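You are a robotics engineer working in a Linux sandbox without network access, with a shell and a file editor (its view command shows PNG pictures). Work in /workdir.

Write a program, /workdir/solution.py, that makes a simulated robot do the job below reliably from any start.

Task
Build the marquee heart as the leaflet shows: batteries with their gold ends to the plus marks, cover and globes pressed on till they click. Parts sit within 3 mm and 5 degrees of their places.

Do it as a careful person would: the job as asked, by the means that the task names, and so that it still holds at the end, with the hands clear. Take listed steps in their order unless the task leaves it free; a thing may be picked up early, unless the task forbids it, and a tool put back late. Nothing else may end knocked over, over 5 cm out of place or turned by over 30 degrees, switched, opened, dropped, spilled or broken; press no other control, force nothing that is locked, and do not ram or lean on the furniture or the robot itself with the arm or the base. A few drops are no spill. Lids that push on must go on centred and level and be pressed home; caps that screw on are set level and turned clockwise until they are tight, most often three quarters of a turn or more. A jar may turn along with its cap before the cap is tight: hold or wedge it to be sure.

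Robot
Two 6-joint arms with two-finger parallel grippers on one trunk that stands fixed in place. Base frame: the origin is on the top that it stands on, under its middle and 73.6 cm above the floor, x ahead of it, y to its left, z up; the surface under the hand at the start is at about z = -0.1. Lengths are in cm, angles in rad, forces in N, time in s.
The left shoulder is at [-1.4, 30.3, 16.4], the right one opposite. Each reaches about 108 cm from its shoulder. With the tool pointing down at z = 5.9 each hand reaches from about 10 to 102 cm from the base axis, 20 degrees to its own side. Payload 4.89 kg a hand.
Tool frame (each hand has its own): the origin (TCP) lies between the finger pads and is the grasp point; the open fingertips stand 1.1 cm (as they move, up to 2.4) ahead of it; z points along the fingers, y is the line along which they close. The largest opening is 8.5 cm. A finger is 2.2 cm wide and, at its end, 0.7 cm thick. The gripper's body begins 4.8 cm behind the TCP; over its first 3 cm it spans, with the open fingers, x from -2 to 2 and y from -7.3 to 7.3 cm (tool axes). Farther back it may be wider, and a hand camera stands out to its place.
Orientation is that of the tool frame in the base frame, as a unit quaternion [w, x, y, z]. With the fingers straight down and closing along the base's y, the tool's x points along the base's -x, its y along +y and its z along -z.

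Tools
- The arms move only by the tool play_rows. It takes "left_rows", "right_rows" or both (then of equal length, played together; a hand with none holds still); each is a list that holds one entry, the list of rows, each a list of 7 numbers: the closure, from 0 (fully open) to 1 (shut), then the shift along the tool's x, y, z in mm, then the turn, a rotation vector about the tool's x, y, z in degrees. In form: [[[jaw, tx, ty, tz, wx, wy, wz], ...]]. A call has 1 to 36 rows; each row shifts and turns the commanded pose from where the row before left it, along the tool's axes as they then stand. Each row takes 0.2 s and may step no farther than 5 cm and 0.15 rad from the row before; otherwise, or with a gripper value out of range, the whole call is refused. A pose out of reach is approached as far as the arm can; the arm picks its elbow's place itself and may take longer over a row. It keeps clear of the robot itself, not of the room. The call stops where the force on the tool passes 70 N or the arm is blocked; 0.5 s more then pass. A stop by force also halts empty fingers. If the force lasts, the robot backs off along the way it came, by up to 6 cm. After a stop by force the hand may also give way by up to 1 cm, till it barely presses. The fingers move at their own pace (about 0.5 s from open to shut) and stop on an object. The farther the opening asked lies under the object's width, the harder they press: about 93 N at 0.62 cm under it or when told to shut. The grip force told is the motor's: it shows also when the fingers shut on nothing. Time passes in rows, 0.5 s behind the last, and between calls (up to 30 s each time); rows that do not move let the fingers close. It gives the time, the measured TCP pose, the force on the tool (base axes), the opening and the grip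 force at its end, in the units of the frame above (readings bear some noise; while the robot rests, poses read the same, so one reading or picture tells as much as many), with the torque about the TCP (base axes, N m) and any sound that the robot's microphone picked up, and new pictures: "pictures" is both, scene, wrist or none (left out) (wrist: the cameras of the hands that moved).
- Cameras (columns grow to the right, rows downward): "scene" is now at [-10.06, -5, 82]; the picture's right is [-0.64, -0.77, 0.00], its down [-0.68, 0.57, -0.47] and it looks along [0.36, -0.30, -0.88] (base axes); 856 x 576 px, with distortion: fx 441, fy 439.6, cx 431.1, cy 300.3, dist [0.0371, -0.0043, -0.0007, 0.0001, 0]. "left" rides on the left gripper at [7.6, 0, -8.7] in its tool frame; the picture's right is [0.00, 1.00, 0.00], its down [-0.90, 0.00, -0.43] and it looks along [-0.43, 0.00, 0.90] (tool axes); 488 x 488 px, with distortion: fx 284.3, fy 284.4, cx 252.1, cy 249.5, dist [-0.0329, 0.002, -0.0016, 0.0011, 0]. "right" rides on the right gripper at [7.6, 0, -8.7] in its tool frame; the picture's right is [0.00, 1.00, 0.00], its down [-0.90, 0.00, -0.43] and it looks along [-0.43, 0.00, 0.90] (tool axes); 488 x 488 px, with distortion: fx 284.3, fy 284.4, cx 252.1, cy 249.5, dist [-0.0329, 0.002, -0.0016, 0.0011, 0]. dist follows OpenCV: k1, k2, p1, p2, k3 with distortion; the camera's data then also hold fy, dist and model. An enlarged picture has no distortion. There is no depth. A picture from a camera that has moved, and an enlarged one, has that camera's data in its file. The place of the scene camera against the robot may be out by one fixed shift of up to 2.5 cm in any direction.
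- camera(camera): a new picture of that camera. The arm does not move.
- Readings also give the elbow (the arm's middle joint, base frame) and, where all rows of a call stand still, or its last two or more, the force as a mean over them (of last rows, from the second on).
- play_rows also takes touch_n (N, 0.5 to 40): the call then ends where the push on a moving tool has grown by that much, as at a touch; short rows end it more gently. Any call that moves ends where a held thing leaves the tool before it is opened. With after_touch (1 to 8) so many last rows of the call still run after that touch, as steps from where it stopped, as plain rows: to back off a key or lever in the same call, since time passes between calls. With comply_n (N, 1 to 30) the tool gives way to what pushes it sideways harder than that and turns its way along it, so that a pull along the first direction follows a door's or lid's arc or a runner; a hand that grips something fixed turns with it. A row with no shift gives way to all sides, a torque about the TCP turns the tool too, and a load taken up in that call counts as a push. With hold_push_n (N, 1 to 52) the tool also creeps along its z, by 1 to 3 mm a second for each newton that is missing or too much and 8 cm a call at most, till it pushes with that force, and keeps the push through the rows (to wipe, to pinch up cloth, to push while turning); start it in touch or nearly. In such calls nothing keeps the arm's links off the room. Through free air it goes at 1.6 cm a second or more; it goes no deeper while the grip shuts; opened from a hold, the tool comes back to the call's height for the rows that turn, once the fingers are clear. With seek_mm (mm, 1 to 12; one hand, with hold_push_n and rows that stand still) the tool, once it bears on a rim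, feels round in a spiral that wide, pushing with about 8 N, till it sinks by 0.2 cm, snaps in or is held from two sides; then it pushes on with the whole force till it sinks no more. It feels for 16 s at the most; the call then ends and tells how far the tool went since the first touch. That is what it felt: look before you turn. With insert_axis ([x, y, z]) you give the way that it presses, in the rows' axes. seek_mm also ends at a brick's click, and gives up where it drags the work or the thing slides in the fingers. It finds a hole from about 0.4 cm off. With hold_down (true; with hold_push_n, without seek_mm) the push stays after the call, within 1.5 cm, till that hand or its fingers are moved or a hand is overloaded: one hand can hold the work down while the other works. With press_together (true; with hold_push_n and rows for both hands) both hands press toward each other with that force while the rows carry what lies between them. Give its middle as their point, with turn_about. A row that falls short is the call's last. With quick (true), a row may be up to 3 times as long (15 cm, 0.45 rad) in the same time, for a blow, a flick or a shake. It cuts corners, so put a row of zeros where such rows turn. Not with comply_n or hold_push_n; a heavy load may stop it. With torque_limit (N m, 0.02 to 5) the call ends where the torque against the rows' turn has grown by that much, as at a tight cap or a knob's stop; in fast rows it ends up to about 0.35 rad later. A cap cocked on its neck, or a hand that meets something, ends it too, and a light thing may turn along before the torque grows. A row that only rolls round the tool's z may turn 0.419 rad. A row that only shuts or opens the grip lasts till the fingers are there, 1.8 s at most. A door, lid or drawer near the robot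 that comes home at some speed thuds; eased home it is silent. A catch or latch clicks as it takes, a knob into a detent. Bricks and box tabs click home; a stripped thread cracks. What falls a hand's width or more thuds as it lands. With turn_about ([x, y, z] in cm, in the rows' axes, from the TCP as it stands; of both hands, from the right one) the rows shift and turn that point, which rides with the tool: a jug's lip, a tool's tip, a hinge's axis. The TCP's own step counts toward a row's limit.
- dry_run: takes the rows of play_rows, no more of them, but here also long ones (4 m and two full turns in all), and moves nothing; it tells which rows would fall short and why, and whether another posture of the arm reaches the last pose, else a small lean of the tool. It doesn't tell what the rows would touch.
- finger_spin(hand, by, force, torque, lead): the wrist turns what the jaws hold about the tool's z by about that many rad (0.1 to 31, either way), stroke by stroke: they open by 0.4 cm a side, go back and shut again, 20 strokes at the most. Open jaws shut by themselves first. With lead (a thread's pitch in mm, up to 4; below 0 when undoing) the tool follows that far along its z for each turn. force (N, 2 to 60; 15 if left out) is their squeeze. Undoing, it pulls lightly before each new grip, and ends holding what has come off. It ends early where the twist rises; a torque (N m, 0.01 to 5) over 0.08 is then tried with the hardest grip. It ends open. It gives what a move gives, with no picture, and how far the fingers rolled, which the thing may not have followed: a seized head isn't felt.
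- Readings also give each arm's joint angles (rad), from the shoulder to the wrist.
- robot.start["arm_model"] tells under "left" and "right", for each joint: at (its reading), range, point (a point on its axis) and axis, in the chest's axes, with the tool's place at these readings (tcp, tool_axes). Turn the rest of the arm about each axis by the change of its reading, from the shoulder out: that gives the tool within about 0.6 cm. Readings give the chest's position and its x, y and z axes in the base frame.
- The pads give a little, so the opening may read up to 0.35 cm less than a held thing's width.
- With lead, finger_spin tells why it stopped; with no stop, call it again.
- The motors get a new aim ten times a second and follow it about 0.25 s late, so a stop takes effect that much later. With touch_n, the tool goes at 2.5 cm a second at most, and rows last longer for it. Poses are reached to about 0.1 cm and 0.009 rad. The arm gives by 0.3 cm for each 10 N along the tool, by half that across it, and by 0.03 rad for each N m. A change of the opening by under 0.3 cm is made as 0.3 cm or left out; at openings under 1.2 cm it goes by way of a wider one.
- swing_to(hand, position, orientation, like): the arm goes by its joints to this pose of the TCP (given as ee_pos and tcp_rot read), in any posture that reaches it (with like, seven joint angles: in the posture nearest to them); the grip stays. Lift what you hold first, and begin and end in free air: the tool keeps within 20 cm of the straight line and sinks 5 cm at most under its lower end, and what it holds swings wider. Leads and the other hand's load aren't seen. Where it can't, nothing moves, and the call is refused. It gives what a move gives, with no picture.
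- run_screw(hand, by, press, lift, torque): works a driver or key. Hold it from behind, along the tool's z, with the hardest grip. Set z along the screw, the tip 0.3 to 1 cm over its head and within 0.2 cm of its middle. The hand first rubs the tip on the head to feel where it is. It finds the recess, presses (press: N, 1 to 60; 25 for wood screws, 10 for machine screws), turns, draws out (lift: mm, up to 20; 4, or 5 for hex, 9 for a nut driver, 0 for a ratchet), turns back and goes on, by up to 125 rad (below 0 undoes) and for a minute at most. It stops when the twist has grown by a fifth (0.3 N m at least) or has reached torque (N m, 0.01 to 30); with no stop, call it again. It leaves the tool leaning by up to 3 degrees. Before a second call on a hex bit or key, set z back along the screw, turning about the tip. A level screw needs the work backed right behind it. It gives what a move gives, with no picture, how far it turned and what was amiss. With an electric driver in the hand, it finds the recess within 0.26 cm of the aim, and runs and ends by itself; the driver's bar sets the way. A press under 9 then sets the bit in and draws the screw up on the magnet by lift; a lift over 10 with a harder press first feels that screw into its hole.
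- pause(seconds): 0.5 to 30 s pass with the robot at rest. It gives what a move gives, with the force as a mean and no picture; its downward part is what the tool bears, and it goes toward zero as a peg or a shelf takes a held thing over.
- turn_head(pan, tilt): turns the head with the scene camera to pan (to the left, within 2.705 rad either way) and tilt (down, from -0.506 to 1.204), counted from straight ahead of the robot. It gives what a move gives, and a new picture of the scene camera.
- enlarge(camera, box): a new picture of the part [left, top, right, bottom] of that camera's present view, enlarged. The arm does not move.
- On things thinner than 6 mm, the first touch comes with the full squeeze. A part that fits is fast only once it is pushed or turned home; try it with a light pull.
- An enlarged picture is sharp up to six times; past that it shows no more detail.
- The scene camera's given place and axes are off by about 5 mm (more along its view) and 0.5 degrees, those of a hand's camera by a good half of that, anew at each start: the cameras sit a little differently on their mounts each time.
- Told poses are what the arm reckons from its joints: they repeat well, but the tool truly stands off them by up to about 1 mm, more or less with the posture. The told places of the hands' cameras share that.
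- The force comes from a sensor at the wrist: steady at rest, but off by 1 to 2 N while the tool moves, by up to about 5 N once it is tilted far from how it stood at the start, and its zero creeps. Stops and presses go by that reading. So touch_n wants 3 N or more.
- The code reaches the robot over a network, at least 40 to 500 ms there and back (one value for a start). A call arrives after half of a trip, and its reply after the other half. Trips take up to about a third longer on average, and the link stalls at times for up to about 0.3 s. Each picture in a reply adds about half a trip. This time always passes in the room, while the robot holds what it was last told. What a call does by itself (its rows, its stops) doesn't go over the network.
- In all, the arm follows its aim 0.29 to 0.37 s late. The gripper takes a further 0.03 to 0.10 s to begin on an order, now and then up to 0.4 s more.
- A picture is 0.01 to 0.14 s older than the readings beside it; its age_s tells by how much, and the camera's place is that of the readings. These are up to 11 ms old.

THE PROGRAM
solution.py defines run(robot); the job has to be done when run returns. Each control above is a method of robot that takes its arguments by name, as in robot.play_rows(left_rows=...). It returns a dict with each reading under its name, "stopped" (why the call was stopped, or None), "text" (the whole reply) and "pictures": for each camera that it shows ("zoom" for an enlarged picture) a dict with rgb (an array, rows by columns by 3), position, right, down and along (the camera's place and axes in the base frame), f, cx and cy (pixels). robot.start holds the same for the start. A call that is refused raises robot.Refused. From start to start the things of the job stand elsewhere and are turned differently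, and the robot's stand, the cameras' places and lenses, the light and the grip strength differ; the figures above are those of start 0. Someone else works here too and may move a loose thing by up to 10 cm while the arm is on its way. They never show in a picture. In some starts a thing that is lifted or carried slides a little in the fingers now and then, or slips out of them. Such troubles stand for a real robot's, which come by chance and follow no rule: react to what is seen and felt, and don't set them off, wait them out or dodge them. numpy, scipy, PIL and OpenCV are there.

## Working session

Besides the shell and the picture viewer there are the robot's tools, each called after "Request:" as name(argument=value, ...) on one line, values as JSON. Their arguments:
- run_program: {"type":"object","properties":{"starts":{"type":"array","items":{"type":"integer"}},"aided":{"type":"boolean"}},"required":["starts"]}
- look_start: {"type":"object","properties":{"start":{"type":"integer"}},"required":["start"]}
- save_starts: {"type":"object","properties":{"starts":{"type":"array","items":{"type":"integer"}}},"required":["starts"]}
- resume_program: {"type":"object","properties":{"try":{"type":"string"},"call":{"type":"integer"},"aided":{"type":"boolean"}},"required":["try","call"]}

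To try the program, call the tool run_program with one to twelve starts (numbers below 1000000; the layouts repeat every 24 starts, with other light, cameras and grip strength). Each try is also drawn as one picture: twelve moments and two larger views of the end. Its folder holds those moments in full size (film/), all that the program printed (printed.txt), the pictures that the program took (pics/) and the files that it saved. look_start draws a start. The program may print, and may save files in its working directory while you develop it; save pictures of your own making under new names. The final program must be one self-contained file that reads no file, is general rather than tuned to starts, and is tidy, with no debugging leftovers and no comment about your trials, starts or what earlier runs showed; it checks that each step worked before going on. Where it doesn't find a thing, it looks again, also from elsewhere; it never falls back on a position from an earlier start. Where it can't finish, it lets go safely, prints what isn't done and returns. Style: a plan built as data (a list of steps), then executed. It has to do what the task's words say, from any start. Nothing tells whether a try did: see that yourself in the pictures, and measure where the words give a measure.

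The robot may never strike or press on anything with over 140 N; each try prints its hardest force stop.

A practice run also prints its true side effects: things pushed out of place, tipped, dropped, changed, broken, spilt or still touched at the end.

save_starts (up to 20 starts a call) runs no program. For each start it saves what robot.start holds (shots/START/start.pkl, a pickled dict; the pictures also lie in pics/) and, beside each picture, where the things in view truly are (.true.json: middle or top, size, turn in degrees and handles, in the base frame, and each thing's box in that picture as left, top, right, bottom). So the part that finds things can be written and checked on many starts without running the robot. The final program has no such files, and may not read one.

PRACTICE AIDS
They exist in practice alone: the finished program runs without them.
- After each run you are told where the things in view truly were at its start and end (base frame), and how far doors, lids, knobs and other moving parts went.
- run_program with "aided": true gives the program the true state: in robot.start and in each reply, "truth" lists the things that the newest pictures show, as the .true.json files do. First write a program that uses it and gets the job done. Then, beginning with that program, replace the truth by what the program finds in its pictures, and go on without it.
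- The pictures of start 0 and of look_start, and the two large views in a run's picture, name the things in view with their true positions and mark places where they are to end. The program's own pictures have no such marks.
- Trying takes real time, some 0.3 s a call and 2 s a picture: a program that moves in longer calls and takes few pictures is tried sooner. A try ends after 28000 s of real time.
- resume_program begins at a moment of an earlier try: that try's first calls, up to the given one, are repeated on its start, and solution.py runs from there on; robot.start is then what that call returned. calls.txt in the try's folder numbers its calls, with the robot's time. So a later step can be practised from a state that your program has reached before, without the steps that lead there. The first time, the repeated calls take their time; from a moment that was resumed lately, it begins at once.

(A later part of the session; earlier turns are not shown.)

```bash
cd /workdir && cat src/30_bench.py src/40_looking.py src/60_plan.py
```

```text
# ---------------------------------------------------------------- the workplace

def edge_of(half, z):
    """Balls along the upper edge of a slab."""
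    return balls(middles(strokes(rectangle(*(half - 0.2), z - 0.2), step=0.5)), 0.35)


BOARD_MIDDLE, BOARD_HALF = np.array([-1.0, 0, 0]), np.array([16.0, 42.0])
TABLE_MIDDLE, TABLE_HALF = np.array([-11.0, 0, 0]), np.array([45.0, 59.0])
PLATE_HALF, PLATE_TOP = np.array([10.0, 10.0]), 0.3
SHELL_BODY = np.vstack(
    [balls(middles(strokes(heart(6.44, z), step=0.4))[::2], 0.25) for z in np.linspace(0.6, SHELL_RIM - 0.25, 5)]
    + [balls(at_height(POSTS, z), r) for z, r in ((1, 0.65), (1.9, 0.65), (2.8, 0.65), (3.9, 0.3), (4.5, 0.3))]
    + [balls(grid(np.linspace(-2.1, 2.1, 9), (-2.78, 2.78), (1.4, BOX_TOP - 0.2)), 0.2),
       balls(grid(np.linspace(-2.1, 2.1, 9), (-1.6, 1.6), [1.05]), 0.2)])
BOARD_BODY = np.vstack([
    balls(grid((1, 8), -17.5 - 5.2 * np.arange(5), [0.33]), 0.4),                            # pegs for the globes
    balls(grid((-6.55, -8.45, -11.55, -13.45), (-17.55, -17.85, -21.15, -21.45), (0.3, 0.62)), 0.28),   # cradles
    balls(at_height(mirrored((3.5, 12.6), (-6.5, 5.8), (10.7, 5.4)), 0.7), 0.6),             # pegs round the shell
    balls(grid(np.linspace(-3.3, 5.5, 10), (25.3, 34.7), [0.4]), 0.5),                       # rails for the face
    carried(pose(BOARD_MIDDLE), edge_of(BOARD_HALF, 0))])
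PLATE_BODY = edge_of(PLATE_HALF, PLATE_TOP)
WALLS = balls(np.vstack([grid([40], np.arange(-72, 97, 8), np.arange(0, 72, 8)),
                         grid(np.arange(-16, 40, 8), [103], np.arange(0, 72, 8))]), 6.0)
LEAFLET_SLOPE, LEAFLET_HALF = 60 * DEG, np.array([14.9, 21.0])
LEAFLET_LINES = strokes(rectangle(*LEAFLET_HALF), step=1.0)
LEAFLET_BODY = np.vstack([balls(grid(np.linspace(-13.4, 14, 16), np.linspace(-20.2, 20.2, 22), [-0.8]), 1.1),
                          balls(grid(np.linspace(-2, 10, 4), (-18.5, 18.5), (-4, -8)), 2.8)])


def beyond(middle, half, points):
    """How far the points lie outside a level rectangle."""
    return (np.abs(points - middle)[..., :2] - half).max(-1)


@dataclass(eq=False)
class Part:
    kind: Kind
    frame: np.ndarray
    measured: bool = False
    doubt: float = 0.0

    @property
    def position(self):
        return self.frame[:3, 3]

    @property
    def body(self):
        return carried(self.frame, self.kind.body) + (0, 0, 0, 0 if self.measured else 0.25)

    def is_near(self, point):
        return length(self.position - point) < self.kind.span / 4

    def hides(self, point, eye):
        """Whether some of this part lies on the line of sight through the point."""
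        body = carried(self.frame, self.kind.body)
        return bool((length(np.cross(body[:, :3] - eye, unit(point - eye))) < body[:, 3] + 0.1).any())


@dataclass
class Mishap:
    """A failure to fetch a part."""
    hand: Hand
    kind: Kind
    place: np.ndarray
    not_there: bool


class Bench:
    """What the robot knows of its workplace.

    The shell can shift a little between its pegs: kit follows the shell, and board stays where kit began.
    """

    def __init__(self, robot):
        self.left, self.right = self.hands = [Hand(robot, name, self) for name in ('left', 'right')]
        self.kit = self.board = self.leaflet = None
        self.plus_marks, self.loose, self.fitted, self.mishaps = [], [], {}, []

    def other(self, hand):
        return self.left if hand is self.right else self.right

    def is_fitted(self, kind):
        return any(part.kind is kind for part in self.fitted.values())

    def off_board(self, points):
        return beyond(BOARD_MIDDLE, BOARD_HALF, apply(inverse(self.board), points))

    def floor(self, points):
        """The height of what lies under each point: table, board, shell, face or an arm's base plate."""
        points = np.atleast_2d(points)
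        if self.kit is None:
            return np.full(len(points), 15.0)
        z = np.where(self.off_board(points) < 0.15, 0.0, -BOARD_THICKNESS)
        for hand in self.hands:
            z[beyond(hand.linkage.shoulder, PLATE_HALF, points) < 0.15] = PLATE_TOP
        local = apply(inverse(self.kit), points)
        near = np.flatnonzero(length(local[:, :2]) < 13.5)
        z[near[depth_in(RIM_INSIDE, local[near]) > 0]] = FACE_TOP if self.is_fitted(FACE) else SHELL_FLOOR
        return self.kit[2, 3] + z

    def furniture(self):
        """Balls that cover all that stands fast."""
        if self.kit is None:
            return HEAD_STAND
        plates = [pose((*hand.linkage.shoulder[:2], self.board[2, 3])) for hand in self.hands]
        return np.vstack([HEAD_STAND, carried(self.kit, SHELL_BODY), carried(self.board, BOARD_BODY),
                          carried(self.board, WALLS), carried(self.leaflet, LEAFLET_BODY),
                          *(carried(plate, PLATE_BODY) for plate in plates),
                          *(part.body for part in self.fitted.values() if part.kind is not BATTERY)])

    def clutter(self, but=None):
        return np.vstack([NO_BALLS] + [part.body for part in self.loose if part is not but])

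    def obstacles(self, hand):
        return np.vstack([self.furniture(), self.other(hand).outline(), self.clutter()])

    def in_sight(self, eye, target):
        """Whether nothing that stands fast, and neither arm's base, hides the target."""
        bases = [balls(np.linspace(hand.linkage.shoulder * (1, 1, 0), hand.linkage.shoulder + 4 * EZ, 6), 7.0)
                 for hand in self.hands]
        line = target + np.arange(1.8, length(eye - target), 0.8)[:, None] * unit(eye - target)
        return ball_gap(balls(line, 0.7), np.vstack([self.furniture(), *bases])) > 0

    def on_leaflet(self, eye, point):
        sheet = np.append(LEAFLET_HALF, 0.1)
        eye, point = apply(inverse(self.leaflet), [eye, point])
        return bool(behind_box(eye, point + 0.04 * (point - eye), -sheet, sheet))

    def before_open_shell(self, eye, point):
        eye, point = apply(inverse(self.kit), [eye, point])
        line = [eye + (point - eye) * (z - eye[2]) / (point[2] - eye[2]) for z in (point[2], SHELL_RIM)]
        return not self.is_fitted(FACE) and depth_in(RIM_OUTSIDE, line).max() > -0.5

    def sightings(self, view, missing=None):
        """The loose parts that a view shows. A kind that is missing is looked for more eagerly."""
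        found, charts = [], {}
        for kind, z in product(KINDS, (0.7, FACE_TOP + 1) if self.is_fitted(FACE) else (0.7,)):
            charts[z, kind.cell] = charts.get((z, kind.cell)) or Chart(view, self.kit[2, 3] + z, kind.cell)
            for frame, score in charts[z, kind.cell].matches(kind.plan, kind.yaws, 0.33 if kind is missing else 0.48):
                if kind is BATTERY and not has_its_colours(kind, view, frame):
                    frame = nudged(frame, (0, 0, 0, 0, 0, np.pi))
                if not view.shows(frame[:3, 3], 6) or not has_its_colours(kind, view, frame):
                    continue
                height = self.floor(frame[:3, 3])[0] + kind.rest
                position = view.on_level(view.project(frame[:3, 3]), height)
                if (abs(height - frame[2, 3]) < 2
                        and beyond(TABLE_MIDDLE, TABLE_HALF, apply(inverse(self.board), position)) < 0
                        and not self.on_leaflet(view.eye, position)
                        and (kind is missing or not self.before_open_shell(view.eye, position))
                        and not any(other.hides(position, view.eye) for other in (*found, *self.fitted.values()))):
                    on_fixture = kind is not FACE and ball_gap(balls(position, 0.2), self.furniture()) < 0
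                    doubt = 5 * max(0.7 - score, 0) + 1.5 * on_fixture + 0.015 * max(self.off_board(position), 0)
                    found.append(Part(kind, pose(position, frame[:3, :3]), doubt=doubt))
        return found

    def note(self, parts):
        """Adds sightings to the loose parts; one that lies where a like part is known is that part."""
        for part in parts:
            for old in self.loose[:]:
                if old.kind is part.kind and old not in parts and old.is_near(part.position):
                    self.loose.remove(old)
                    part.doubt = min(part.doubt, old.doubt)
            self.loose.append(part)

    def mishaps_with(self, part):
        return [mishap for mishap in self.mishaps if mishap.kind is part.kind and part.is_near(mishap.place)]

    def doubt(self, part):
        """What speaks against going for a part: a poor sighting, and failures at its place."""
        return part.doubt + sum(2.5 if mishap.not_there else 0.4 for mishap in self.mishaps_with(part))
# ---------------------------------------------------------------- looking

WORK_AHEAD = 36.0                     # how far ahead of the robot the search for the shell begins
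PARKING_HEIGHT = 38.0
CALIBRATION_LOOKS = ((85, 25, -22), (85, 25, 22), (0, -15, 0), (0, 55, 0), (-85, 25, -22), (-85, 25, 22))
SURVEY = ((0, 32), (3, 0), (4, -22), (4, -42), (-19, -40), (-19, -18))
WIDER_SURVEY = ((-20, 6), (-20, 30), (-38, -46), (-38, -22), (-38, 14), (20, -36), (20, -52), (12, -10),
                (12, 12), (20, 36), (0, 48), (0, 16), (-4, 0), (-6, -16), (-6, -52))


class Lookout:
    """Finds and measures things with the camera of the working hand."""

    def __init__(self, robot):
        self.robot, self.bench = robot, Bench(robot)
        self.hand = self.bench.right

    def park(self, hand, work_y):
        """Takes a hand well to its own side of the work."""
        side = np.sign(hand.linkage.shoulder[1])
        y = side * np.clip(side * work_y + 62, 20, 90)
        x = hand.linkage.shoulder[0] + np.sqrt(max(36 ** 2 - (y - hand.linkage.shoulder[1]) ** 2, 15 ** 2))
        if length(hand.aim[:3, 3] - (x, y, PARKING_HEIGHT)) > 7:
            hand.travel_to_any(pose((x + ahead, y, PARKING_HEIGHT), attitude(0)) for ahead in (0, 6))

    def find_shell(self):
        """Looks along the table, starting where the head looks, till the shell shows."""
        scene, hand = self.robot.start['pictures']['scene'], self.hand
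        gaze = View(scene, camera_pose(scene)).on_level((scene['cx'], scene['cy']), 0)
        for aside, yaw in ((-8, 0), (-24, 0), (10, 0), (-8, -1), (-42, -0.5), (28, 0.5), (46, 0.5)):
            target = (WORK_AHEAD, gaze[1] + aside, 0)
            self.park(self.bench.other(hand), target[1])
            if not hand.travel_to_any(hand.viewpoint(target, 50, yaw + k, 15 * DEG) for k in (0, 0.8, -0.8)):
                continue
            view = hand.picture(target)
            chart = Chart(view, SHELL_RIM + 0.4, 0.45)
            for frame, _ in chart.matches(strokes(RIM_OUTSIDE, step=0.5), np.arange(120) * 3 * DEG, 0.55)[:3]:
                if (view.tone(apply(frame, ring(5)))[1] > RED[0, 1]) == self.bench.is_fitted(FACE):
                    kit, _ = fit_outline([view], self.shell_outline, shifted(frame, -SHELL_RIM * EZ),
                                         (1, 0.6, 0.4), (1, 1, 1, 0.003, 0.003, 0.1))
                    self.bench.kit = self.bench.board = kit
                    return
        raise Setback('the heart shell is nowhere to be seen')

    def find_leaflet(self):
        bench, hand = self.bench, self.hand
        target = apply(bench.kit, (20, 0, 5))
        guesses = [bench.kit @ pose((23.9, y, 12.5), turn(-LEAFLET_SLOPE * EY)) for y in np.arange(-9, 9.1, 1.5)]
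        bench.leaflet = guesses[len(guesses) // 2]
        if hand.travel_to_any(hand.viewpoint(target, 48, 0, lean * DEG, raised=16 * DEG) for lean in (0, 15)):
            view = hand.picture(target)
            fits = [fit_outline([view], lambda eye: LEAFLET_LINES, guess, (1.2, 0.6, 0.3),
                                (0.3, 1, 0.3, 0.01, 0.002, 0.01)) for guess in guesses]
            bench.leaflet = max(fits, key=lambda fit: fit[1])[0]

    def find_plus_marks(self, views):
        """Sees at which end of each battery slot its red plus mark lies."""
        def redness(place):
            return sum(view.tone(apply(self.bench.kit, place + ring(0.15)))[1] for view in views)

        self.bench.plus_marks = [max(at_height(mirrored((x, PLUS_ASIDE)), SHELL_FLOOR), key=redness) for x in SLOTS]

    def shell_outline(self, eye):
        if self.bench.is_fitted(FACE):
            return RIM_LINES[RIM_LINES[:, 6] > 0]
        return RIM_LINES if self.bench.is_fitted(COVER) else open_shell_outline(eye)

    def calibrate(self):
        """Looks at the shell from several sides, to learn its pose and how the camera sits on the hand."""
        bench, hand, views = self.bench, self.hand, []
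        centre = bench.kit[:3, 3]
        outward = heading(centre - hand.linkage.shoulder)
        for yaw, lean, aside in np.array(CALIBRATION_LOOKS) * DEG:
            if hand.travel_to_any(hand.viewpoint(centre, distance, outward + yaw + more * DEG, lean, aside)
                                  for more in (0, 25, -25, 50, -50, 90, -90) for distance in (30, 36)):
                views.append(hand.picture(centre + 3 * EZ, 32))
        if len(views) < 4:
            raise Setback(f'the {hand.name} hand cannot look at the shell')
        before = views[0].frame
        kit, share = fit_outline(views, self.shell_outline, bench.kit, (1, 0.6, 0.4, 0.25, 0.15, 0.15),
                                 (1, 1, 1, 0.002, 0.002, 0.1), calibrate=True)
        if share < 0.6:
            raise Setback('the shell does not fit its pictures')
        bench.kit, bench.board = kit, kit @ inverse(bench.kit) @ bench.board
        hand.correction = hand.correction @ inverse(before) @ views[0].frame
        bare = middles(strokes(heart(6.44, SHELL_RIM))) if bench.is_fitted(FACE) else ring(5.5, SHELL_FLOOR)
        hand.white = np.median([view.tone(apply(kit, bare)) for view in views], 0)
        return views

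    def follow_shell(self, views, lift=0.003):
        """Corrects the shell's pose by these views. Returns whether they show it where it was."""
        kit, share = fit_outline(views, self.shell_outline, self.bench.kit, (0.3, 0.15, 0.15),
                                 (0.3, 0.3, lift, 0.0003, 0.0003, 0.02))
        if share > 0.55:
            self.bench.kit = kit
        return share > 0.55

    def check_shell(self):
        """Measures the shell again; if it is not where it was, looks for it."""
        views, centre = [], apply(self.bench.kit, (0, 0, SHELL_RIM + 2))
        for _ in range(2):
            if self.turn_to(centre, 28, 24, views):
                views.append(self.hand.picture(centre, 28))
        if not self.follow_shell(views, lift=0.1):
            self.find_shell()
            self.calibrate()
        return views

    def take_over(self, hand):
        """Makes this hand the working one, if it can measure the shell."""
        before = self.hand
        self.park(self.bench.other(hand), self.bench.kit[1, 3])
        if hand is before:
            return
        try:
            self.hand = hand
            if hand.white is None:
                self.calibrate()
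            else:
                self.check_shell()
        except Setback:
            self.hand = before
            self.park(hand, self.bench.kit[1, 3])
            raise

    def turn_to(self, target, distance, span, apart=()):
        """Brings the camera where it sees span cm round the target, from another side than these views."""
        bench, hand = self.bench, self.hand
        now = heading(hand.aim[:3, 1]) - np.pi / 2
        ways = sorted(product((0, 45, -45, 90, -90, 135, -135, 180), (25, 0, 48), (-22, 22, 0), (0, 7, 16)),
                      key=lambda way: abs(way[0]) / 60 + abs(way[1] - 25) / 30 + (way[2] == 0) / 4 + way[3] / 7)

        def poses():
            for yaw, lean, aside, more in ways:
                tool = hand.viewpoint(target, distance + more, now + yaw * DEG, lean * DEG, aside * DEG)
                view = hand.view_from(tool)
                if (all(between(view.eye - target, other.eye - target) > 30 * DEG for other in apart)
                        and view.shows(target + ring(0.4 * span)).all() and bench.in_sight(view.eye, target)):
                    yield tool

        return any(hand.travel_to_any(poses(), 2.0, elbowroom) for elbowroom in (2.5, 0.5))

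    def survey(self, spots, missing=None):
        """Looks at each spot of the table, or only till a part of the missing kind shows."""
        bench = self.bench
        for spot in spots:
            target = apply(bench.board, (*spot, 0))
            if self.turn_to(target + 5 * EZ, 27, 28):
                bench.note(bench.sightings(self.hand.picture(target), missing))
            if any(part.kind is missing and bench.doubt(part) < 0.5 for part in bench.loose):
                return

    def find(self, kind):
        """The most promising loose part of a kind; searches the table if none is known."""
        bench = self.bench
        if not any(part.kind is kind and bench.doubt(part) < 2 for part in bench.loose):
            here = apply(inverse(bench.kit), self.hand.aim[:3, 3])[:2]
            self.survey([here, *sorted(SURVEY + WIDER_SURVEY, key=lambda spot: length(spot - here))], kind)
        known = [part for part in bench.loose if part.kind is kind]
        if not known:
            raise Setback(f'no {kind.name} is to be seen')
        return min(known, key=lambda part: bench.doubt(part) + 0.01 * length(part.position - bench.kit[:3, 3]))

    def study(self, part):
        """Measures a loose part from two sides, and notes its neighbours."""
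        bench, hand, kind, views = self.bench, self.hand, part.kind, []
        for _ in range(2):
            if not self.turn_to(part.position, max(20, kind.span + 2), kind.span, views):
                raise Setback(f'the {hand.name} hand cannot look at the {kind.name}')
            if not views:
                seen = bench.sightings(hand.picture(part.position, kind.span + 20))
                same = [other for other in seen if other.kind is kind and other.is_near(part.position)]
                part.frame = same[0].frame if same else part.frame
                bench.loose = [old for old in bench.loose if length(old.position - part.position) > 6]
                bench.note([other for other in seen if other not in same[:1]])
            views.append(hand.picture(part.position, kind.span))
        frame = seek_part(kind, views, part.frame)
        if frame is None:
            raise NotThere(f'no {kind.name} lies where one was seen')
        part.frame, part.measured, part.doubt = frame, True, 0.0
        for mishap in bench.mishaps_with(part):
            mishap.not_there = False
        bench.note([part])

    def inspect(self, step):
        """Measures a part in its seat. Returns its pose, or None if it is not there."""
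        bench, hand, views, wide = self.bench, self.hand, [], []
        seat = bench.kit @ step.seat
        for _ in range(2):
            if not self.turn_to(seat[:3, 3], max(22, step.kind.span + 2), step.kind.span, views):
                raise Setback(f'the {hand.name} hand cannot look at {step.name}')
            views.append(hand.picture(seat[:3, 3], step.kind.span))
            wide.append(hand.picture(bench.kit[:3, 3], 32))
        self.follow_shell(wide)
        frame, share = refit_part(step.kind, views, bench.kit @ step.seat, step.kind.seated_outline)
        there = share > 0.3 and any(has_its_colours(step.kind, view, frame) for view in views)
        return frame if there else None

    def sits(self, step, frame):
        seat = self.bench.kit @ step.seat
        return (frame is not None and length(frame[:3, 3] - seat[:3, 3]) < 0.24
                and step.kind.skew(frame, seat) < 4 * DEG)

    def review(self):
        """Looks over the finished heart, and strikes off each globe that has left its seat."""
        bench, views = self.bench, self.check_shell()
        for step in [step for step in bench.fitted if isinstance(step.kind, Globe)]:
            frame, share = refit_part(step.kind, views, bench.kit @ step.seat, step.kind.seated_outline)
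            if not (share > 0.4 and self.sits(step, frame) or self.sits(step, self.inspect(step))):
                del bench.fitted[step]
        return True

# ---------------------------------------------------------------- the plan

@dataclass(eq=False)
class Step:
    """One part to fit, and its seat in the kit's frame."""
    name: str
    kind: Kind
    seat: np.ndarray


def make_plan(plus_marks):
    """The leaflet's steps, in its order."""
    plan = []
    for n, (x, y, _) in enumerate(plus_marks, 1):
        to_plus = np.sign(y) * EY
        plan.append(Step(f'battery {n}', BATTERY, pose((x, 0, BATTERY_AXIS) - 0.05 * to_plus, swing(EX, to_plus))))
    plan += [Step('the cover', COVER, pose(COVER_TOP * EZ)), Step('the face', FACE, pose(FACE_TOP * EZ))]
    for kind, posts in ((WHITE_GLOBE, WHITE_POSTS), (YELLOW_GLOBE, YELLOW_POSTS)):
        plan += [Step(f'{kind.name} {n}', kind, pose((x, y, GLOBE_MIDDLE))) for n, (x, y) in enumerate(posts, 1)]
    return plan


def execute(builder, plan):
    """Takes the steps in their order, and again those that a last look finds undone. Returns what is left."""
    for _ in range(3):
        if all(step in builder.bench.fitted for step in plan) or not all(builder.do(step) for step in plan):
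            break
        builder.persist('the last look', builder.review)
    return [step.name for step in plan if step not in builder.bench.fitted]


def run(robot):
    builder = Builder(robot)
    left = ['batteries', 'cover', 'face', 'globes']
    if builder.persist('looking round', builder.prepare):
        left = execute(builder, make_plan(builder.bench.plus_marks))
    builder.persist('withdrawing', builder.withdraw)
    print('Not done: ' + ', '.join(left) if left else 'The marquee heart is built.')
```

```bash
cd /workdir && cat src/25_kit.py; cat dev/L.py; cat dev/dbg.py
```

```text
# ---------------------------------------------------------------- the kit

def mirrored(*points):
    return np.array(sorted({(x, side * y) for x, y in points for side in (1, -1)}), float)


def at_height(points, z):
    return np.c_[np.asarray(points, float)[:, :2], np.full(len(points), z)]


def rectangle(x, y, z=0.0):
    return at_height([(x, -y), (x, y), (-x, y), (-x, -y)], z)


def heart(radius, z):
    """The heart whose lobes have this radius; all such hearts run parallel."""
    lobe, flank = np.array([3.49, 5.392]), 134.25 * DEG
    angles = np.linspace(-np.arcsin(lobe[1] / radius), flank, 40)
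    arc = lobe + radius * np.c_[np.cos(angles), np.sin(angles)]
    tip = (arc[-1] @ level(flank)[:2] / np.cos(flank), 0)
    return at_height(np.vstack([arc, tip, (arc * (1, -1))[:0:-1]]), z)


def depth_in(polygon, points):
    """How far inside the polygon each of the flat points lies."""
    polygon = np.ascontiguousarray(polygon[:, :2], np.float32)
    return np.array([cv2.pointPolygonTest(polygon, (float(p[0]), float(p[1])), True) for p in points])


SHELL_FLOOR, SHELL_RIM, BOX_TOP, BOARD_THICKNESS = 0.42, 4.39, 2.33, 0.9
RIM_OUTSIDE, RIM_INSIDE = heart(6.613, SHELL_RIM), heart(6.272, SHELL_RIM)
RIM_LINES = np.vstack([strokes(RIM_OUTSIDE, 0, 0.6), strokes(RIM_INSIDE, -1, 0.6)])
RIM_LINES[:len(RIM_LINES) // 2, 6] = 1
BATTERY_AXIS, COVER_TOP, FACE_TOP, GLOBE_MIDDLE = 1.46, 2.65, 3.86, 5.43
SLOTS, PLUS_ASIDE = (-1.15, 1.15), 4.095
WHITE_POSTS = mirrored((4.85, 0), (5.19, 9.35), (-3.97, 4.01))
YELLOW_POSTS = mirrored((7.75, 4.74), (0.05, 8.04), (-8.0, 0))
POSTS = np.vstack([WHITE_POSTS, YELLOW_POSTS])

# Colours as the least and the most of each tone, counted from the shell's white.
WHITE = np.array([(-0.8, -0.09, -0.08), (0.9, 0.05, 0.07)])
YELLOW = np.array([(-1.4, 0.02, 0.37), (0.6, 0.24, 1.3)])
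GOLD = np.array([(-1.4, 0.03, 0.15), (0.6, 0.4, 1.3)])
BLACK = np.array([(-2.5, -0.17, -0.17), (-0.4, 0.05, 0.07)])
GREY = np.array([(-1.0, -0.14, -0.15), (0.4, 0.02, 0.0)])
RED = np.array([(-1.8, 0.35, -0.5), (0.3, 1.5, 0.3)])


def is_coloured(view, points, colour):
    tone = view.tone(points) - view.white
    return bool(((tone > colour[0]) & (tone < colour[1])).all())


def open_shell_outline(eye):
    """The rim, and the outer edges of the battery box's end walls."""
    lines = [RIM_LINES]
    for side in (1, -1):
        z = BOX_TOP if side * eye[1] < 2.968 else SHELL_FLOOR
        lines.append(strokes(at_height(side * np.array([(2, 2.968), (-2, 2.968)]), z), -1, 0.5, closed=False))
    return np.vstack(lines)


@dataclass
class Pinch:
    """A way to take a part between the fingers, with the lean that suits it best."""
    middle: np.ndarray
    across: np.ndarray
    width: float
    approach: np.ndarray
    cost: float = 0.0
    lean: float = 0.0


class Kind:
    """What is known of one kind of part.

    plan, yaws, cell and patches tell how it looks from above, and rest how high its frame lies
    then. span is the width of a close picture of it, and steady how little it moves if nothing
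    happens to it. body covers it with balls, and foot holds the points that it can rest on.
    The fingertips go down to grip_depth under the middle of a pinch, and may stand askew to it
    by one of skews (degrees). It is lowered into its seat from entry cm above, and has found the
    way in once it is less than caught cm above.
    """
    cell, clicks, symmetry, skews = 0.15, True, 1, (0,)
    steady = np.repeat([0.025, 0.008], 3)

    def seated_outline(self, eye):
        return self.outline(eye)

    def guesses(self, views, frame):
        """Poses to start a fit from, given a frame found from above."""
        return [shifted(frame, z * EZ) for z in (0, 0.7, -0.7)]

    def seatings(self, seat, held=None):
        """The poses, all alike, in which it can take its seat when it is held so."""
        return [seat @ pose(rotation=turn(k * 2 * np.pi / self.symmetry * EZ)) for k in range(self.symmetry)]

    def skew(self, frame, seat):
        return min(length(turn_vector(frame[:3, :3].T @ alike[:3, :3])) for alike in self.seatings(seat))

    def unrest(self, rotation):
        """How far it is from a stable and handy way of lying."""
        return between(rotation[:, 2], EZ)


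class Globe(Kind):
    """A ball with a neck. Its frame lies in the ball's middle; the neck points along -z."""
    radius, neck_radius, neck_end, hole_radius = 1.05, 0.7, 1.55, 0.375
    rest, span, grip_depth, entry, caught = 1.05, 6.0, 0.85, 2.0, 0.5
    symmetry = 24
    plan, yaws = strokes(ring(1.08, 0, 40)), (0.0,)
    steady = np.repeat([0.04, 0.1], 3)
    body = np.array([(0, 0, 0, 1.05), (0, 0, -1.0, 0.8)])
    foot = np.vstack([radius * all_round(200), ring(neck_radius, -neck_end)])

    def __init__(self, name, colour):
        self.name = name
        self.patches = [(ring(0.55, 0, 12), colour)]

    def limb(self, eye):
        near = self.radius ** 2 / length(eye)
        return ring(np.sqrt(self.radius ** 2 - near ** 2), near, 36) @ swing(EZ, unit(eye)).T

    def outline(self, eye):
        limb = self.limb(eye)
        neck = silhouette(np.vstack([ring(self.neck_radius, z) for z in (-0.75, -self.neck_end)]), eye)
        lines = []
        for own, other in ((limb, neck), (neck, limb)):
            cut = strokes(own, step=0.15)
            lines.append(cut[depth_in(flattened(other, eye), flattened(middles(cut), eye)) < -0.05])
        if unit(eye + self.neck_end * EZ)[2] < -0.35:
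            lines.append(strokes(ring(self.hole_radius, -self.neck_end, 16)[::-1], -1))
        return np.vstack(lines)

    def guesses(self, views, frame):
        ball, _ = fit_outline(views, lambda eye: strokes(self.limb(eye)), frame, (0.5, 0.3, 0.15))
        frames = [pose(ball[:3, 3], swing(EZ, axis)) for axis in all_round(120)]
        return sorted(frames, key=lambda frame: -contrast(self, views, frame))[:4]

    def pinches(self, frame):
        """The fingers lean along the neck, so that it can be turned to point down."""
        axis = frame[:3, 2]
        for k in range(24):
            across = level(heading(axis) + k * 15 * DEG)
            neck = abs(across @ axis) * self.neck_end + length(np.cross(across, axis)) * self.neck_radius
            lean = np.arctan2(axis @ np.cross(across, EZ), axis[2]) % (2 * np.pi)
            lean = min(lean, 50 * DEG) if lean < 200 * DEG else 0.0
            left = between(-axis, turn(lean * across) @ -EZ)
            half = max(self.radius, neck)
            yield Pinch(frame[:3, 3], across, 2 * half, -EZ, left + 2 * (half - self.radius), lean)

    def skew(self, frame, seat):
        """On its post it can only lean about the mouth of its neck, and that shifts the ball."""
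        return max(length((frame - seat)[:2, 3]) - 0.05, 0) / self.neck_end

    def unrest(self, rotation):
        tilt = between(rotation[:, 2], EZ)
        return min(2 * tilt, abs(tilt - np.pi / 2) + 4 * DEG)


class Battery(Kind):
    """Its frame lies in its middle, with x toward the gold end."""
    name = 'battery'
    radius, half, band = 0.715, 2.405, 0.79
    rest, span, grip_depth, entry, caught = 0.72, 9.0, 0.46, 2.5, 0.85
    skews = (0, 22, -22, 42, -42)
    plan, yaws = strokes(rectangle(2.42, 0.74), step=0.15), np.arange(24) * 7.5 * DEG
    patches = [(grid((1.2, 1.6, 2), (-0.4, 0, 0.4), [0]), GOLD), (grid((0, -1, -2), (-0.4, 0, 0.4), [0]), BLACK)]
    body = balls(np.linspace(-1.85 * EX, 1.85 * EX, 9), radius)
    girth = np.roll(ring(radius, 0, 32), 1, axis=1)
    foot = np.vstack([girth - half * EX, girth + half * EX])

    def outline(self, eye):
        band = strokes(self.girth + self.band * EX)
        return np.vstack([strokes(silhouette(self.foot, eye), step=0.2),
                          band[unit(middles(band)[:, 1:]) @ unit(eye)[1:] > 0.4]])

    def guesses(self, views, frame):
        return [nudged(frame, (0, 0, 0, 0, tilt * DEG, 0)) for tilt in (0, 18, -18)]

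    def pinches(self, frame):
        axis = frame[:3, 0]
        across = unit(np.cross(EZ, axis))
        for side in (1, -1):
            for along in (0, 1.2, -1.2):
                yield Pinch(frame[:3, 3] + along * axis, side * across, 2 * self.radius,
                            np.cross(across, axis), 0.4 * abs(along))
            yield Pinch(frame[:3, 3], side * unit(axis * (1, 1, 0)), 2 * self.half + 0.2, -EZ, 1.2)

    def seatings(self, seat, held):
        fingers = held[2, :3]
        return [nudged(seat, (0, 0, 0, np.arctan2(-fingers[1], -fingers[2]), 0, 0))]

    def skew(self, frame, seat):
        return between(frame[:3, 0], seat[:3, 0])

    def unrest(self, rotation):
        return abs(np.arcsin(rotation[2, 0]))


class Cover(Kind):
    """Its frame lies in the middle of its top, with y along its length."""
    name = 'cover'
    half = np.array([2.59, 3.25])
    rest, span, grip_depth, entry, caught = 0.95, 11.0, 0.3, 1.8, 0.38
    symmetry, skews = 2, (0, 20, -20)
    plan, yaws = strokes(rectangle(*half), step=0.15), np.arange(36) * 5 * DEG
    patches = [(grid((-1.8, 0, 1.8), [y], [0]), GREY) for y in (-2.4, 2.4)]
    body = balls(grid(np.linspace(-2.15, 2.15, 6), np.linspace(-2.8, 2.8, 7), [-0.5]), 0.5)
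    foot = np.vstack([rectangle(*half), rectangle(*half, -0.94)])

    def outline(self, eye):
        hull, top = silhouette(self.foot, eye), strokes(rectangle(*self.half))
        return np.vstack([strokes(hull), top[depth_in(flattened(hull, eye), flattened(middles(top), eye)) > 0.25]])

    def pinches(self, frame):
        for side, k, along in product((1, -1), (1, 0), (0, 1.3, -1.3)):
            middle = apply(frame, -0.38 * EZ) + along * frame[:3, 1 - k]
            yield Pinch(middle, side * frame[:3, k], 2 * self.half[k], -frame[:3, 2], 0.3 * (1 - k + abs(along)))


class Face(Kind):
    """Its frame lies on its top, under the rose by which it is gripped."""
    name = 'face'
    rose_width = 3.0
    rest, span, grip_depth, entry, caught = 1.0, 29.0, 1.0, 2.2, 0.2
    cell, clicks = 0.45, False
    foot = heart(6.175, 0)
    plan, yaws = strokes(foot, step=0.5), np.arange(90) * 4 * DEG
    patches = [(ring(2, 0, 12) + (x, y, 0), RED) for x, y in ((-5, 0), (3, 6), (3, -6))]
    holes = np.vstack([strokes(ring(0.41, 0, 10) + (x, y, 0)) for x, y in POSTS])
    body = np.vstack([balls(middles(strokes(heart(5.9, -0.2), step=0.4))[::4], 0.3),
                      balls(ring(0.8, 1.2, 8), 1.1)])

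    def outline(self, eye):
        return np.vstack([self.plan, self.holes])

    def seated_outline(self, eye):
        edge = middles(self.plan)
        at_rim = edge + (eye - edge) * (SHELL_RIM - FACE_TOP) / eye[2]
        return np.vstack([self.plan[depth_in(RIM_INSIDE, at_rim) > 0.05], self.holes])

    def pinches(self, frame):
        for k in range(12):
            yield Pinch(apply(frame, 1.3 * EZ), frame[:3, :3] @ level(k * 30 * DEG), self.rose_width, -frame[:3, 2])


WHITE_GLOBE, YELLOW_GLOBE = Globe('white globe', WHITE), Globe('yellow globe', YELLOW)
BATTERY, COVER, FACE = Battery(), Cover(), Face()
KINDS = (FACE, COVER, BATTERY, WHITE_GLOBE, YELLOW_GLOBE)


def contrast(kind, views, frame):
    return np.mean([edge_score(view, frame, kind.outline(apply(inverse(frame), view.eye))) for view in views])


def fit_part(kind, views, guesses):
    """The pose in which a part fits the views best, and the share of its outline that was found."""
    reaches = kind.span * np.array([0.06, 0.04, 0.02, 0.012, 0.012])
    return max((fit_outline(views, kind.outline, guess, reaches) for guess in guesses),
               key=lambda fit: fit[1] + contrast(kind, views, fit[0]))


def seek_part(kind, views, sighted):
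    """The pose of a part that was only sighted, or None. After a poor fit it starts again from all round."""
    frame, share = fit_part(kind, views, kind.guesses(views, sighted))
    if share < 0.85:
        others = [guess for by in ring(0.7, 0, 6) for guess in kind.guesses(views, shifted(sighted, by))[:2]]
        frame, share = fit_part(kind, views, [frame, *others])
    there = share + contrast(kind, views, frame) > 1.05 and any(has_its_colours(kind, view, frame) for view in views)
    return frame if there else None


def refit_part(kind, views, expected, outline=None):
    """As fit_part, for a part whose pose is known. In a single view it moves no more than it has to."""
    least = np.repeat([0.5 if len(views) > 1 else 0.0, 0.0], 3)
    fits = [fit_outline(views, outline or kind.outline, expected, reaches, np.maximum(freedom * kind.steady, least))
            for freedom, reaches in ((1, (0.15, 0.15)), (4, (0.3, 0.15, 0.15)), (14, (0.6, 0.4, 0.2, 0.15)))]
    return next(fit for fit in fits if fit[1] > max(share for _, share in fits) - 0.12)


def has_its_colours(kind, view, frame):
    return all(is_coloured(view, apply(frame, points), colour) for points, colour in kind.patches)

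import glob,pickle,sys,os
_src=''.join(open(f).read() for f in sorted(glob.glob('/workdir/src/*.py')))
exec(compile(_src,'sol','exec'))
np.set_printoptions(precision=2,suppress=True,linewidth=190)
def load(f):
    d=pickle.load(open(f,'rb')); dd=dict(d['data']); dd['rgb']=np.ascontiguousarray(cv2.imdecode(dd['rgb'],1)[...,::-1])
    v=View(dd,d['frame']); v.tool=d['tool']; v.gap=d['gap']; v.white=d.get('white'); v.d=d; v.file=f; return v
def startview(s,c):
    p=pickle.load(open(f'/workdir/shots/{s}/start.pkl','rb'))['pictures'][c]; return View(p,camera_pose(p))
def sheet(ims,out,cols,size=None,labels=None):
    ims=[np.ascontiguousarray(i if i.ndim==3 else np.dstack([i]*3)) for i in ims]
    if size: ims=[cv2.resize(i,(size,int(size*i.shape[0]/i.shape[1])),interpolation=cv2.INTER_AREA) for i in ims]
    h=max(i.shape[0] for i in ims);w=max(i.shape[1] for i in ims)
    W=np.zeros((h*((len(ims)+cols-1)//cols),w*cols,3),np.uint8)
    for k,i in enumerate(ims):
        i=i.copy()
        if labels: cv2.putText(i,str(labels[k]),(2,11),0,.38,(255,255,0),1)
        W[k//cols*h:k//cols*h+i.shape[0],k%cols*w:k%cols*w+i.shape[1]]=i
    cv2.imwrite('/workdir/pics/'+out+'.png',W[...,::-1])
def calrun(d):
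    kit,c=pickle.load(open('/workdir/dev/cal.pkl','rb'))[d]; kit=shifted(kit,-.1*EZ)
    def ld(pat):
        o=[load(f) for f in sorted(glob.glob(d+'/*'+pat+'.pkl'))]
        for v in o: v.frame=v.frame@c
        return o
    return kit,ld
RUNS=sorted(glob.glob('runs/009*'))
from types import SimpleNamespace as NS
def rebuild(f):
    """a Builder in the state of a saved view (no loose parts)"""
    v=load(f); n=int(f.split('start')[1].split('/')[0])%24
    st=pickle.load(open(f'/workdir/shots/{n}/start.pkl','rb'))
    B=Builder(NS(start=st,Refused=KeyError)); b=B.bench; b.kit=v.d['kit']; b.board=v.d.get('board',b.kit); b.leaflet=v.d['leaflet']; K={k.name:k for k in KINDS}
    b.fitted={i:Part(K[k],fr,True) for i,(k,fr) in enumerate(v.d['fitted'])}; b.plus_marks=[np.array([x,-4.095,.42]) for x in SLOTS]
    def put(h,t): h.aim=t; h.reply=dict(h.reply); h.reply[h.name+'_joint angles']=np.insert(h.linkage.joints(t,-.1),2,0); h.allowed=lambda p:True
    B.hand=getattr(b,v.d['hand']); put(B.hand,v.tool); B.hand.white=v.white
    o=b.other(B.hand); o.travel_to_any=lambda ps:put(o,next(ps)); o.aim=pose(); B.park(o,b.kit[1,3]); del o.travel_to_any
    return B,v
def V(run,i): return glob.glob(f"runs/{run.replace('_','_start')}/v{i:04d}*")[0]
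def FIT(run,i): return pickle.load(open(glob.glob(f"runs/{run.replace('_','_start')}/f{i:04d}*")[0],'rb'))
from itertools import islice

# ---- development hooks
import pickle as _pk, time as _time, sys as _sys
class _Spy:
    def __init__(s,robot):
        s._r=robot; s.start=robot.start; s.Refused=robot.Refused; s.n=0; s.limit=1900; s.last=robot.start; s.clock=0
    def __getattr__(s,name):
        f=getattr(s._r,name)
        def g(**k):
            if s.n>=s.limit: raise SystemExit('call limit')
            s.n+=1; r=f(**k); s.last=r; s.clock=r.get('clock',s.clock)
            odd=[l[:230] for l in r['text'].split('\n') if not l.startswith(('left_','right_','chest','head','clock','taken','stops so far','hardest press')) and 'joints allow' not in l and 'times; it has' not in l and 'as much as was asked' not in l and 'every row' not in l]
            if odd: print(f'   [call {s.n} {name}]',odd[:3])
            return r
        return g
G={}
_pic=Hand.picture
def _picture(self,target,span=np.inf):
    v=_pic(self,target,span)
    r=self.robot.last; d=dict(list(r['pictures'].values())[0]); d['rgb']=cv2.imencode('.jpg',np.ascontiguousarray(d['rgb'][...,::-1]),[cv2.IMWRITE_JPEG_QUALITY,95,cv2.IMWRITE_JPEG_SAMPLING_FACTOR,cv2.IMWRITE_JPEG_SAMPLING_FACTOR_444])[1]
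    tag=_sys._getframe(1).f_code.co_name.strip('<>_')
    v.id=self.robot.n; G['bench']=self.bench
    _pk.dump(dict(data=d,frame=v.frame,tool=v.tool,gap=v.gap,white=v.white,hand=self.name,target=target,truth=r.get('truth'),kit=self.bench.kit,board=self.bench.board,leaflet=self.bench.leaflet,fitted=[(p.kind.name,p.frame) for p in self.bench.fitted.values()]),open(f'v{self.robot.n:04d}_{tag}.pkl','wb'))
    return v
Hand.picture=_picture
np.set_printoptions(precision=2,suppress=True,linewidth=170)
def _logfit(kind,views,g,f,s,who,guesses):
    kit=G['bench'].kit; ref=views[0].tool if 'grip' in who else kit; ax=0 if kind is BATTERY else 2
    ang=between(f[:3,ax],g[:3,ax]) if kind not in(COVER,FACE) else kind.skew(f,g)
    print(f'  {views[0].id} {who} {kind.name} {s:.2f} at',apply(inverse(ref),f[:3,3]),'moved',(f[:3,3]-g[:3,3])@ref[:3,:3],f'{ang/DEG:.1f}deg tilt {between(f[:3,ax],EZ)/DEG:.0f}')
    _pk.dump(dict(kind=kind.name,ids=[v.id for v in views],guesses=guesses,frame=f,share=s),open(f'f{views[0].id:04d}_{who}.pkl','wb'))
_fp,_rp=fit_part,refit_part
def fit_part(kind,views,guesses):
    f,s=_fp(kind,views,guesses); _logfit(kind,views,guesses[0],f,s,_sys._getframe(1).f_code.co_name.replace('seek_part','study'),guesses); return f,s
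def refit_part(kind,views,g,*a):
    f,s=_rp(kind,views,g,*a); _logfit(kind,views,g,f,s,_sys._getframe(1).f_code.co_name,[g]); return f,s
_fo=fit_outline
def fit_outline(views,outline,frame,*a,**k):
    f,s=_fo(views,outline,frame,*a,**k); who=_sys._getframe(1).f_code.co_name
    if getattr(outline,'__name__','')=='shell_outline' and (who=='calibrate' or s<.75 or length(f[:3,3]-frame[:3,3])>.04): print(f'  {views[0].id} {who} shell {s:.2f}',f[:3,3],'moved',f[:3,3]-frame[:3,3],turn_vector(frame[:3,:3].T@f[:3,:3])/DEG)
    return f,s
def _wrap(cls,name,before=None,after=None):
    f=getattr(cls,name)
    def g(self,*a,**k):
        if before: before(self,*a,**k)
        r=f(self,*a,**k)
        if after: after(self,r,*a,**k)
        return r
    setattr(cls,name,g)
def _att(t): return f'yaw {wrap(heading(t[:3,1])-np.pi/2)/DEG:.0f} lean {np.arcsin(t[2,0])/DEG:.0f} roll {np.arcsin(t[2,1])/DEG:.0f}'
_wrap(Builder,'do',lambda s,st:print(f'== {st.name} call {s.robot.n} t {s.robot.clock:.0f} cpu {_time.process_time():.0f}'))
_wrap(Builder,'approach',None,lambda s,g,*a:print(f'  {s.robot.n} grip {s.hand.name} {_att(g.tool)} w {g.width:.2f} open {g.opening:.2f} cost {g.cost:.2f}'))
_wrap(Builder,'set_down',lambda s,*a:print(f'  {s.robot.n} SET DOWN'))
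_wrap(Lookout,'survey',None,lambda s,r,*a:print(f'  {s.robot.n} survey',' '.join(f'{p.kind.name[0]}{apply(inverse(s.bench.kit),p.position)[:2].round().astype(int).tolist()}'+('?' if p.doubt>.5 else '') for p in s.bench.loose),'leaflet',apply(inverse(s.bench.kit),s.bench.leaflet[:3,3])))
_wrap(Builder,'insert',lambda s,st,t:(G.update(seat=t),print(f'  {s.robot.n} insert {_att(t)} gap {s.hand.gap}')))
_wrap(Builder,'press',lambda s,kind,home,f0,*a:G.update(home=home,f0=f0,p0=s.hand.measured()[:3,3],trace=[f'{s.hand.aim[2,3]-home:.2f}']),lambda s,r,*a:print('    press',' '.join(G.pop('trace'))))
_wrap(Builder,'press_home',lambda s,*a:print(f'  {s.robot.n} PRESS HOME'))
def _slid(h,r,*a,**k):
    if 'trace' in G: G['trace'].append(f"{h.measured()[2,3]-G['home']:.2f}/{(h.read('force')-G['f0'])[2]:.0f}N({length((h.measured()[:3,3]-G['p0'])[:2])*100:.0f},{length((h.read('force')-G['f0'])[:2]):.0f})")
    elif _sys._getframe(2).f_code.co_name=='insert' and k.get('touch_n'): print('    touch',r,h.aim[:3,3]-G['seat'][:3,3])
_wrap(Hand,'slide',None,_slid)
_log=open('log.txt','w'); _print=print
def print(*a):
    _print(*a,file=_log,flush=True)
    if not str(a[0]).startswith((' ','=')): _print(*a)
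_run=run
def run(robot):
    robot=_Spy(robot)
    try: _run(robot)
    finally: print(f'END calls {robot.n} t {robot.clock:.0f} cpu {_time.process_time():.0f}')
_pl=Hand._play
def _play(h,poses,**o):
    a=h.aim
    try: return _pl(h,poses,**o)
    except Setback:
        print(f'  {h.robot.n} STOP from',a[:3,3],_att(a),'to',poses[-1][:3,3],_att(poses[-1]),len(poses),'now',h.aim[:3,3],_att(h.aim),'q',h.q,'want',h.linkage.joints(poses[-1],0),'F',h.read('force'),'gap',h.gap,[l for l in h.reply['text'].split('\n') if not l.startswith(('left_','right_','chest','head','clock','taken'))]); raise
Hand._play=_play
```

```bash
cd /workdir && ls runs/019_start37 | head -30; head -c 5000 runs/019_start37/log.txt
```

```text
calls.txt
f0041_study.pkl
f0046_pick.pkl
f0051_check_grip.pkl
f0062_study.pkl
f0069_pick.pkl
f0074_check_grip.pkl
f0084_study.pkl
f0091_pick.pkl
f0096_check_grip.pkl
f0106_study.pkl
f0113_pick.pkl
f0118_check_grip.pkl
f0128_study.pkl
f0135_pick.pkl
f0140_check_grip.pkl
f0150_study.pkl
f0157_pick.pkl
f0162_check_grip.pkl
f0172_study.pkl
f0179_pick.pkl
f0184_check_grip.pkl
f0194_study.pkl
f0201_pick.pkl
f0206_check_grip.pkl
f0216_study.pkl
f0223_pick.pkl
f0228_check_grip.pkl
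f0238_study.pkl
f0245_pick.pkl
  5 find_shell shell 0.60 [ 31.09 -48.77   0.87] moved [-0.21 -0.09  0.47] [-0.06  0.   -1.21]
  10 calibrate shell 0.94 [ 31.22 -48.77   0.72] moved [ 0.13  0.   -0.15] [0.1  0.09 0.01]
  38 survey f[-6, 28] w[14, 5] w[14, -43]? y[11, -17] w[14, -41]? y[8, -47] y[19, -32] w[-3, -44] c[-14, -34] b[-2, -15] b[-14, -19] w[-1, -19] w[-5, -30] y[6, -23] y[6, -17] leaflet [23.92  5.12 12.82]
== battery 1 call 38 t 63 cpu 9
  41 study battery 0.88 at [ -2.75 -15.     0.77] moved [0.24 0.08 0.04] 2.1deg tilt 89
  45 grip right yaw -171 lean -1 roll 0 w 1.43 open 2.63 cost 0.00
  46 pick battery 0.93 at [ -2.8  -14.96   0.71] moved [-0.05  0.04 -0.05] 0.6deg tilt 90
  51 check_grip battery 0.94 at [-0.01 -0.01  1.94] moved [-0.01 -0.01  0.  ] 0.1deg tilt 90
  51 SET DOWN
  62 study battery 0.90 at [ 7.93 17.15  0.71] moved [-0.01  0.05 -0.01] 1.0deg tilt 90
  68 grip right yaw 16 lean 0 roll 0 w 1.43 open 2.63 cost 0.00
  69 pick battery 0.86 at [ 7.91 17.18  0.69] moved [-0.02  0.02 -0.02] 0.5deg tilt 90
  74 check_grip battery 1.00 at [-0.01 -0.01  1.95] moved [-0.01 -0.01 -0.  ] 0.1deg tilt 90
  74 SET DOWN
  84 study battery 0.89 at [ 8.06 16.94  0.68] moved [ 0.01  0.09 -0.04] 0.5deg tilt 90
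  90 grip right yaw 15 lean -0 roll 0 w 1.43 open 2.63 cost 0.00
  91 pick battery 0.71 at [ 8.07 16.95  0.69] moved [0.01 0.01 0.01] 0.1deg tilt 90
  96 check_grip battery 0.97 at [-0.   -0.01  1.94] moved [-0.   -0.01  0.  ] 0.1deg tilt 90
  96 SET DOWN
  106 study battery 0.85 at [ 7.94 16.95  0.67] moved [ 0.03  0.01 -0.05] 0.8deg tilt 90
  112 grip right yaw 16 lean 0 roll 0 w 1.43 open 2.63 cost 0.00
  113 pick battery 0.67 at [ 7.95 16.97  0.69] moved [0.01 0.03 0.01] 0.1deg tilt 90
  118 check_grip battery 0.91 at [-0.03 -0.    1.92] moved [-0.03 -0.   -0.01] 0.1deg tilt 90
  118 SET DOWN
  128 study battery 0.88 at [ 8.07 16.93  0.65] moved [ 0.03  0.01 -0.08] 0.4deg tilt 90
  134 grip right yaw 15 lean 0 roll 0 w 1.43 open 2.63 cost 0.00
  135 pick battery 0.77 at [ 8.08 16.95  0.65] moved [0.   0.02 0.01] 0.1deg tilt 90
  140 check_grip battery 1.00 at [-0.02 -0.01  1.93] moved [-0.02 -0.01 -0.01] 0.1deg tilt 90
  140 SET DOWN
  150 study battery 0.93 at [ 8.   16.97  0.67] moved [ 0.02  0.09 -0.05] 0.4deg tilt 90
  156 grip right yaw 15 lean 0 roll 0 w 1.43 open 2.63 cost 0.00
  157 pick battery 0.77 at [ 8.01 17.    0.68] moved [0.01 0.03 0.  ] 0.5deg tilt 90
  162 check_grip battery 1.00 at [-0.02 -0.01  1.93] moved [-0.02 -0.01 -0.01] 0.1deg tilt 89
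  162 SET DOWN
  172 study battery 0.57 at [ 7.95 17.02  0.71] moved [ 0.12  0.12 -0.01] 0.6deg tilt 90
  172 study battery 0.85 at [ 7.96 17.    0.7 ] moved [ 0.   -0.02 -0.01] 0.0deg tilt 90
  178 grip right yaw 16 lean -0 roll 0 w 1.43 open 2.63 cost 0.00
  179 pick battery 0.79 at [ 7.96 17.02  0.68] moved [-0.    0.02 -0.02] 0.3deg tilt 90
  184 check_grip battery 1.00 at [-0.01 -0.    1.95] moved [-0.01 -0.    0.  ] 0.1deg tilt 90
  184 SET DOWN
  194 study battery 0.89 at [ 8.04 16.97  0.68] moved [ 0.04  0.1  -0.04] 0.6deg tilt 90
  200 grip right yaw 16 lean 0 roll 0 w 1.43 open 2.63 cost 0.00
  201 pick battery 0.73 at [ 8.04 16.98  0.68] moved [-0.    0.01  0.  ] 0.1deg tilt 90
  206 check_grip battery 1.00 at [ 0.   -0.    1.95] moved [ 0. -0.  0.] 0.1deg tilt 90
  206 SET DOWN
  216 study battery 0.89 at [ 8.01 16.96  0.67] moved [ 0.1   0.   -0.05] 0.4deg tilt 90
  222 grip right yaw 15 lean -0 roll 0 w 1.43 open 2.63 cost 0.00
  223 pick battery 0.76 at [ 8.02 16.97  0.68] moved [0.01 0.01 0.01] 0.1deg tilt 90
  228 check_grip battery 1.00 at [ 0.   -0.    1.95] moved [ 0.   -0.    0.01] 0.0deg tilt 90
  228 SET DOWN
  238 study battery 0.90 at [ 8.01 16.96  0.69] moved [ 0.12  0.11 -0.03] 0.5deg tilt 90
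  244 grip right yaw 15 lean -0 roll 0 w 1.43 open 2.63 cost 0.00
  245 pick battery 0.81 at [ 8.02 16.98  0.69] moved [0.01 0.01 0.01] 0.1deg tilt 90
  250 check_grip battery 0.94 at [-0.03 -0.01  1.93] moved [-0.03 -0.01 -0.01] 0.1deg tilt 90
  250 SET DOWN
  260 study battery 0.88 at [ 8.01 17.    0.67] moved [ 0.08 -0.01 -0.05] 0.8deg tilt 90
  266 grip right yaw 16 lean -0 roll 0 w 1.43 open 2.63 cost 0.00
  267 pick battery 0.73 at [ 8.01 17.02  0.68] moved [0.   0.02 0.01] 0.1deg tilt 90
  272 check_grip battery 1.00 at [ 0.01 -0.    1.94] moved [ 0.01 -0.    0.  ] 0.1deg tilt 90
  272 SET DOWN
  282 study battery 0.88 at [ 7.99 16.96  0.68] moved [ 0.14 -0.01 -0.04] 0.5deg tilt 90
  288 grip right yaw 15 lean 0 roll 0 w 1.43 open 2.63 cost 0.00
  289 pick battery 0.89 at [ 8.  17.   0.6] moved [ 0.01  0.04 -0.07] 1.0deg tilt 89
  294 check_grip battery 1.00 at [-0.01  0.    1.95] moved [-0.01  0.    0.  ] 0.1deg tilt 89
  294 SET DOWN
  304 study battery 0.92 at [ 8.05 17.01  0.65] moved [ 0.06 -0.05 -0.07] 0.2deg tilt 90
  310 grip right yaw 15 lean 0 roll 0 w 1.43 open 2.63 cost 0.00
  311 pick battery 0.88 at [ 8.08 17.07  0.64] moved [ 0.02  0.06 -0.01] 1.0deg tilt 89
  316 check_grip battery 0.91 at [-0.03 -0.01  1.92] moved [-0.03 -0.
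```

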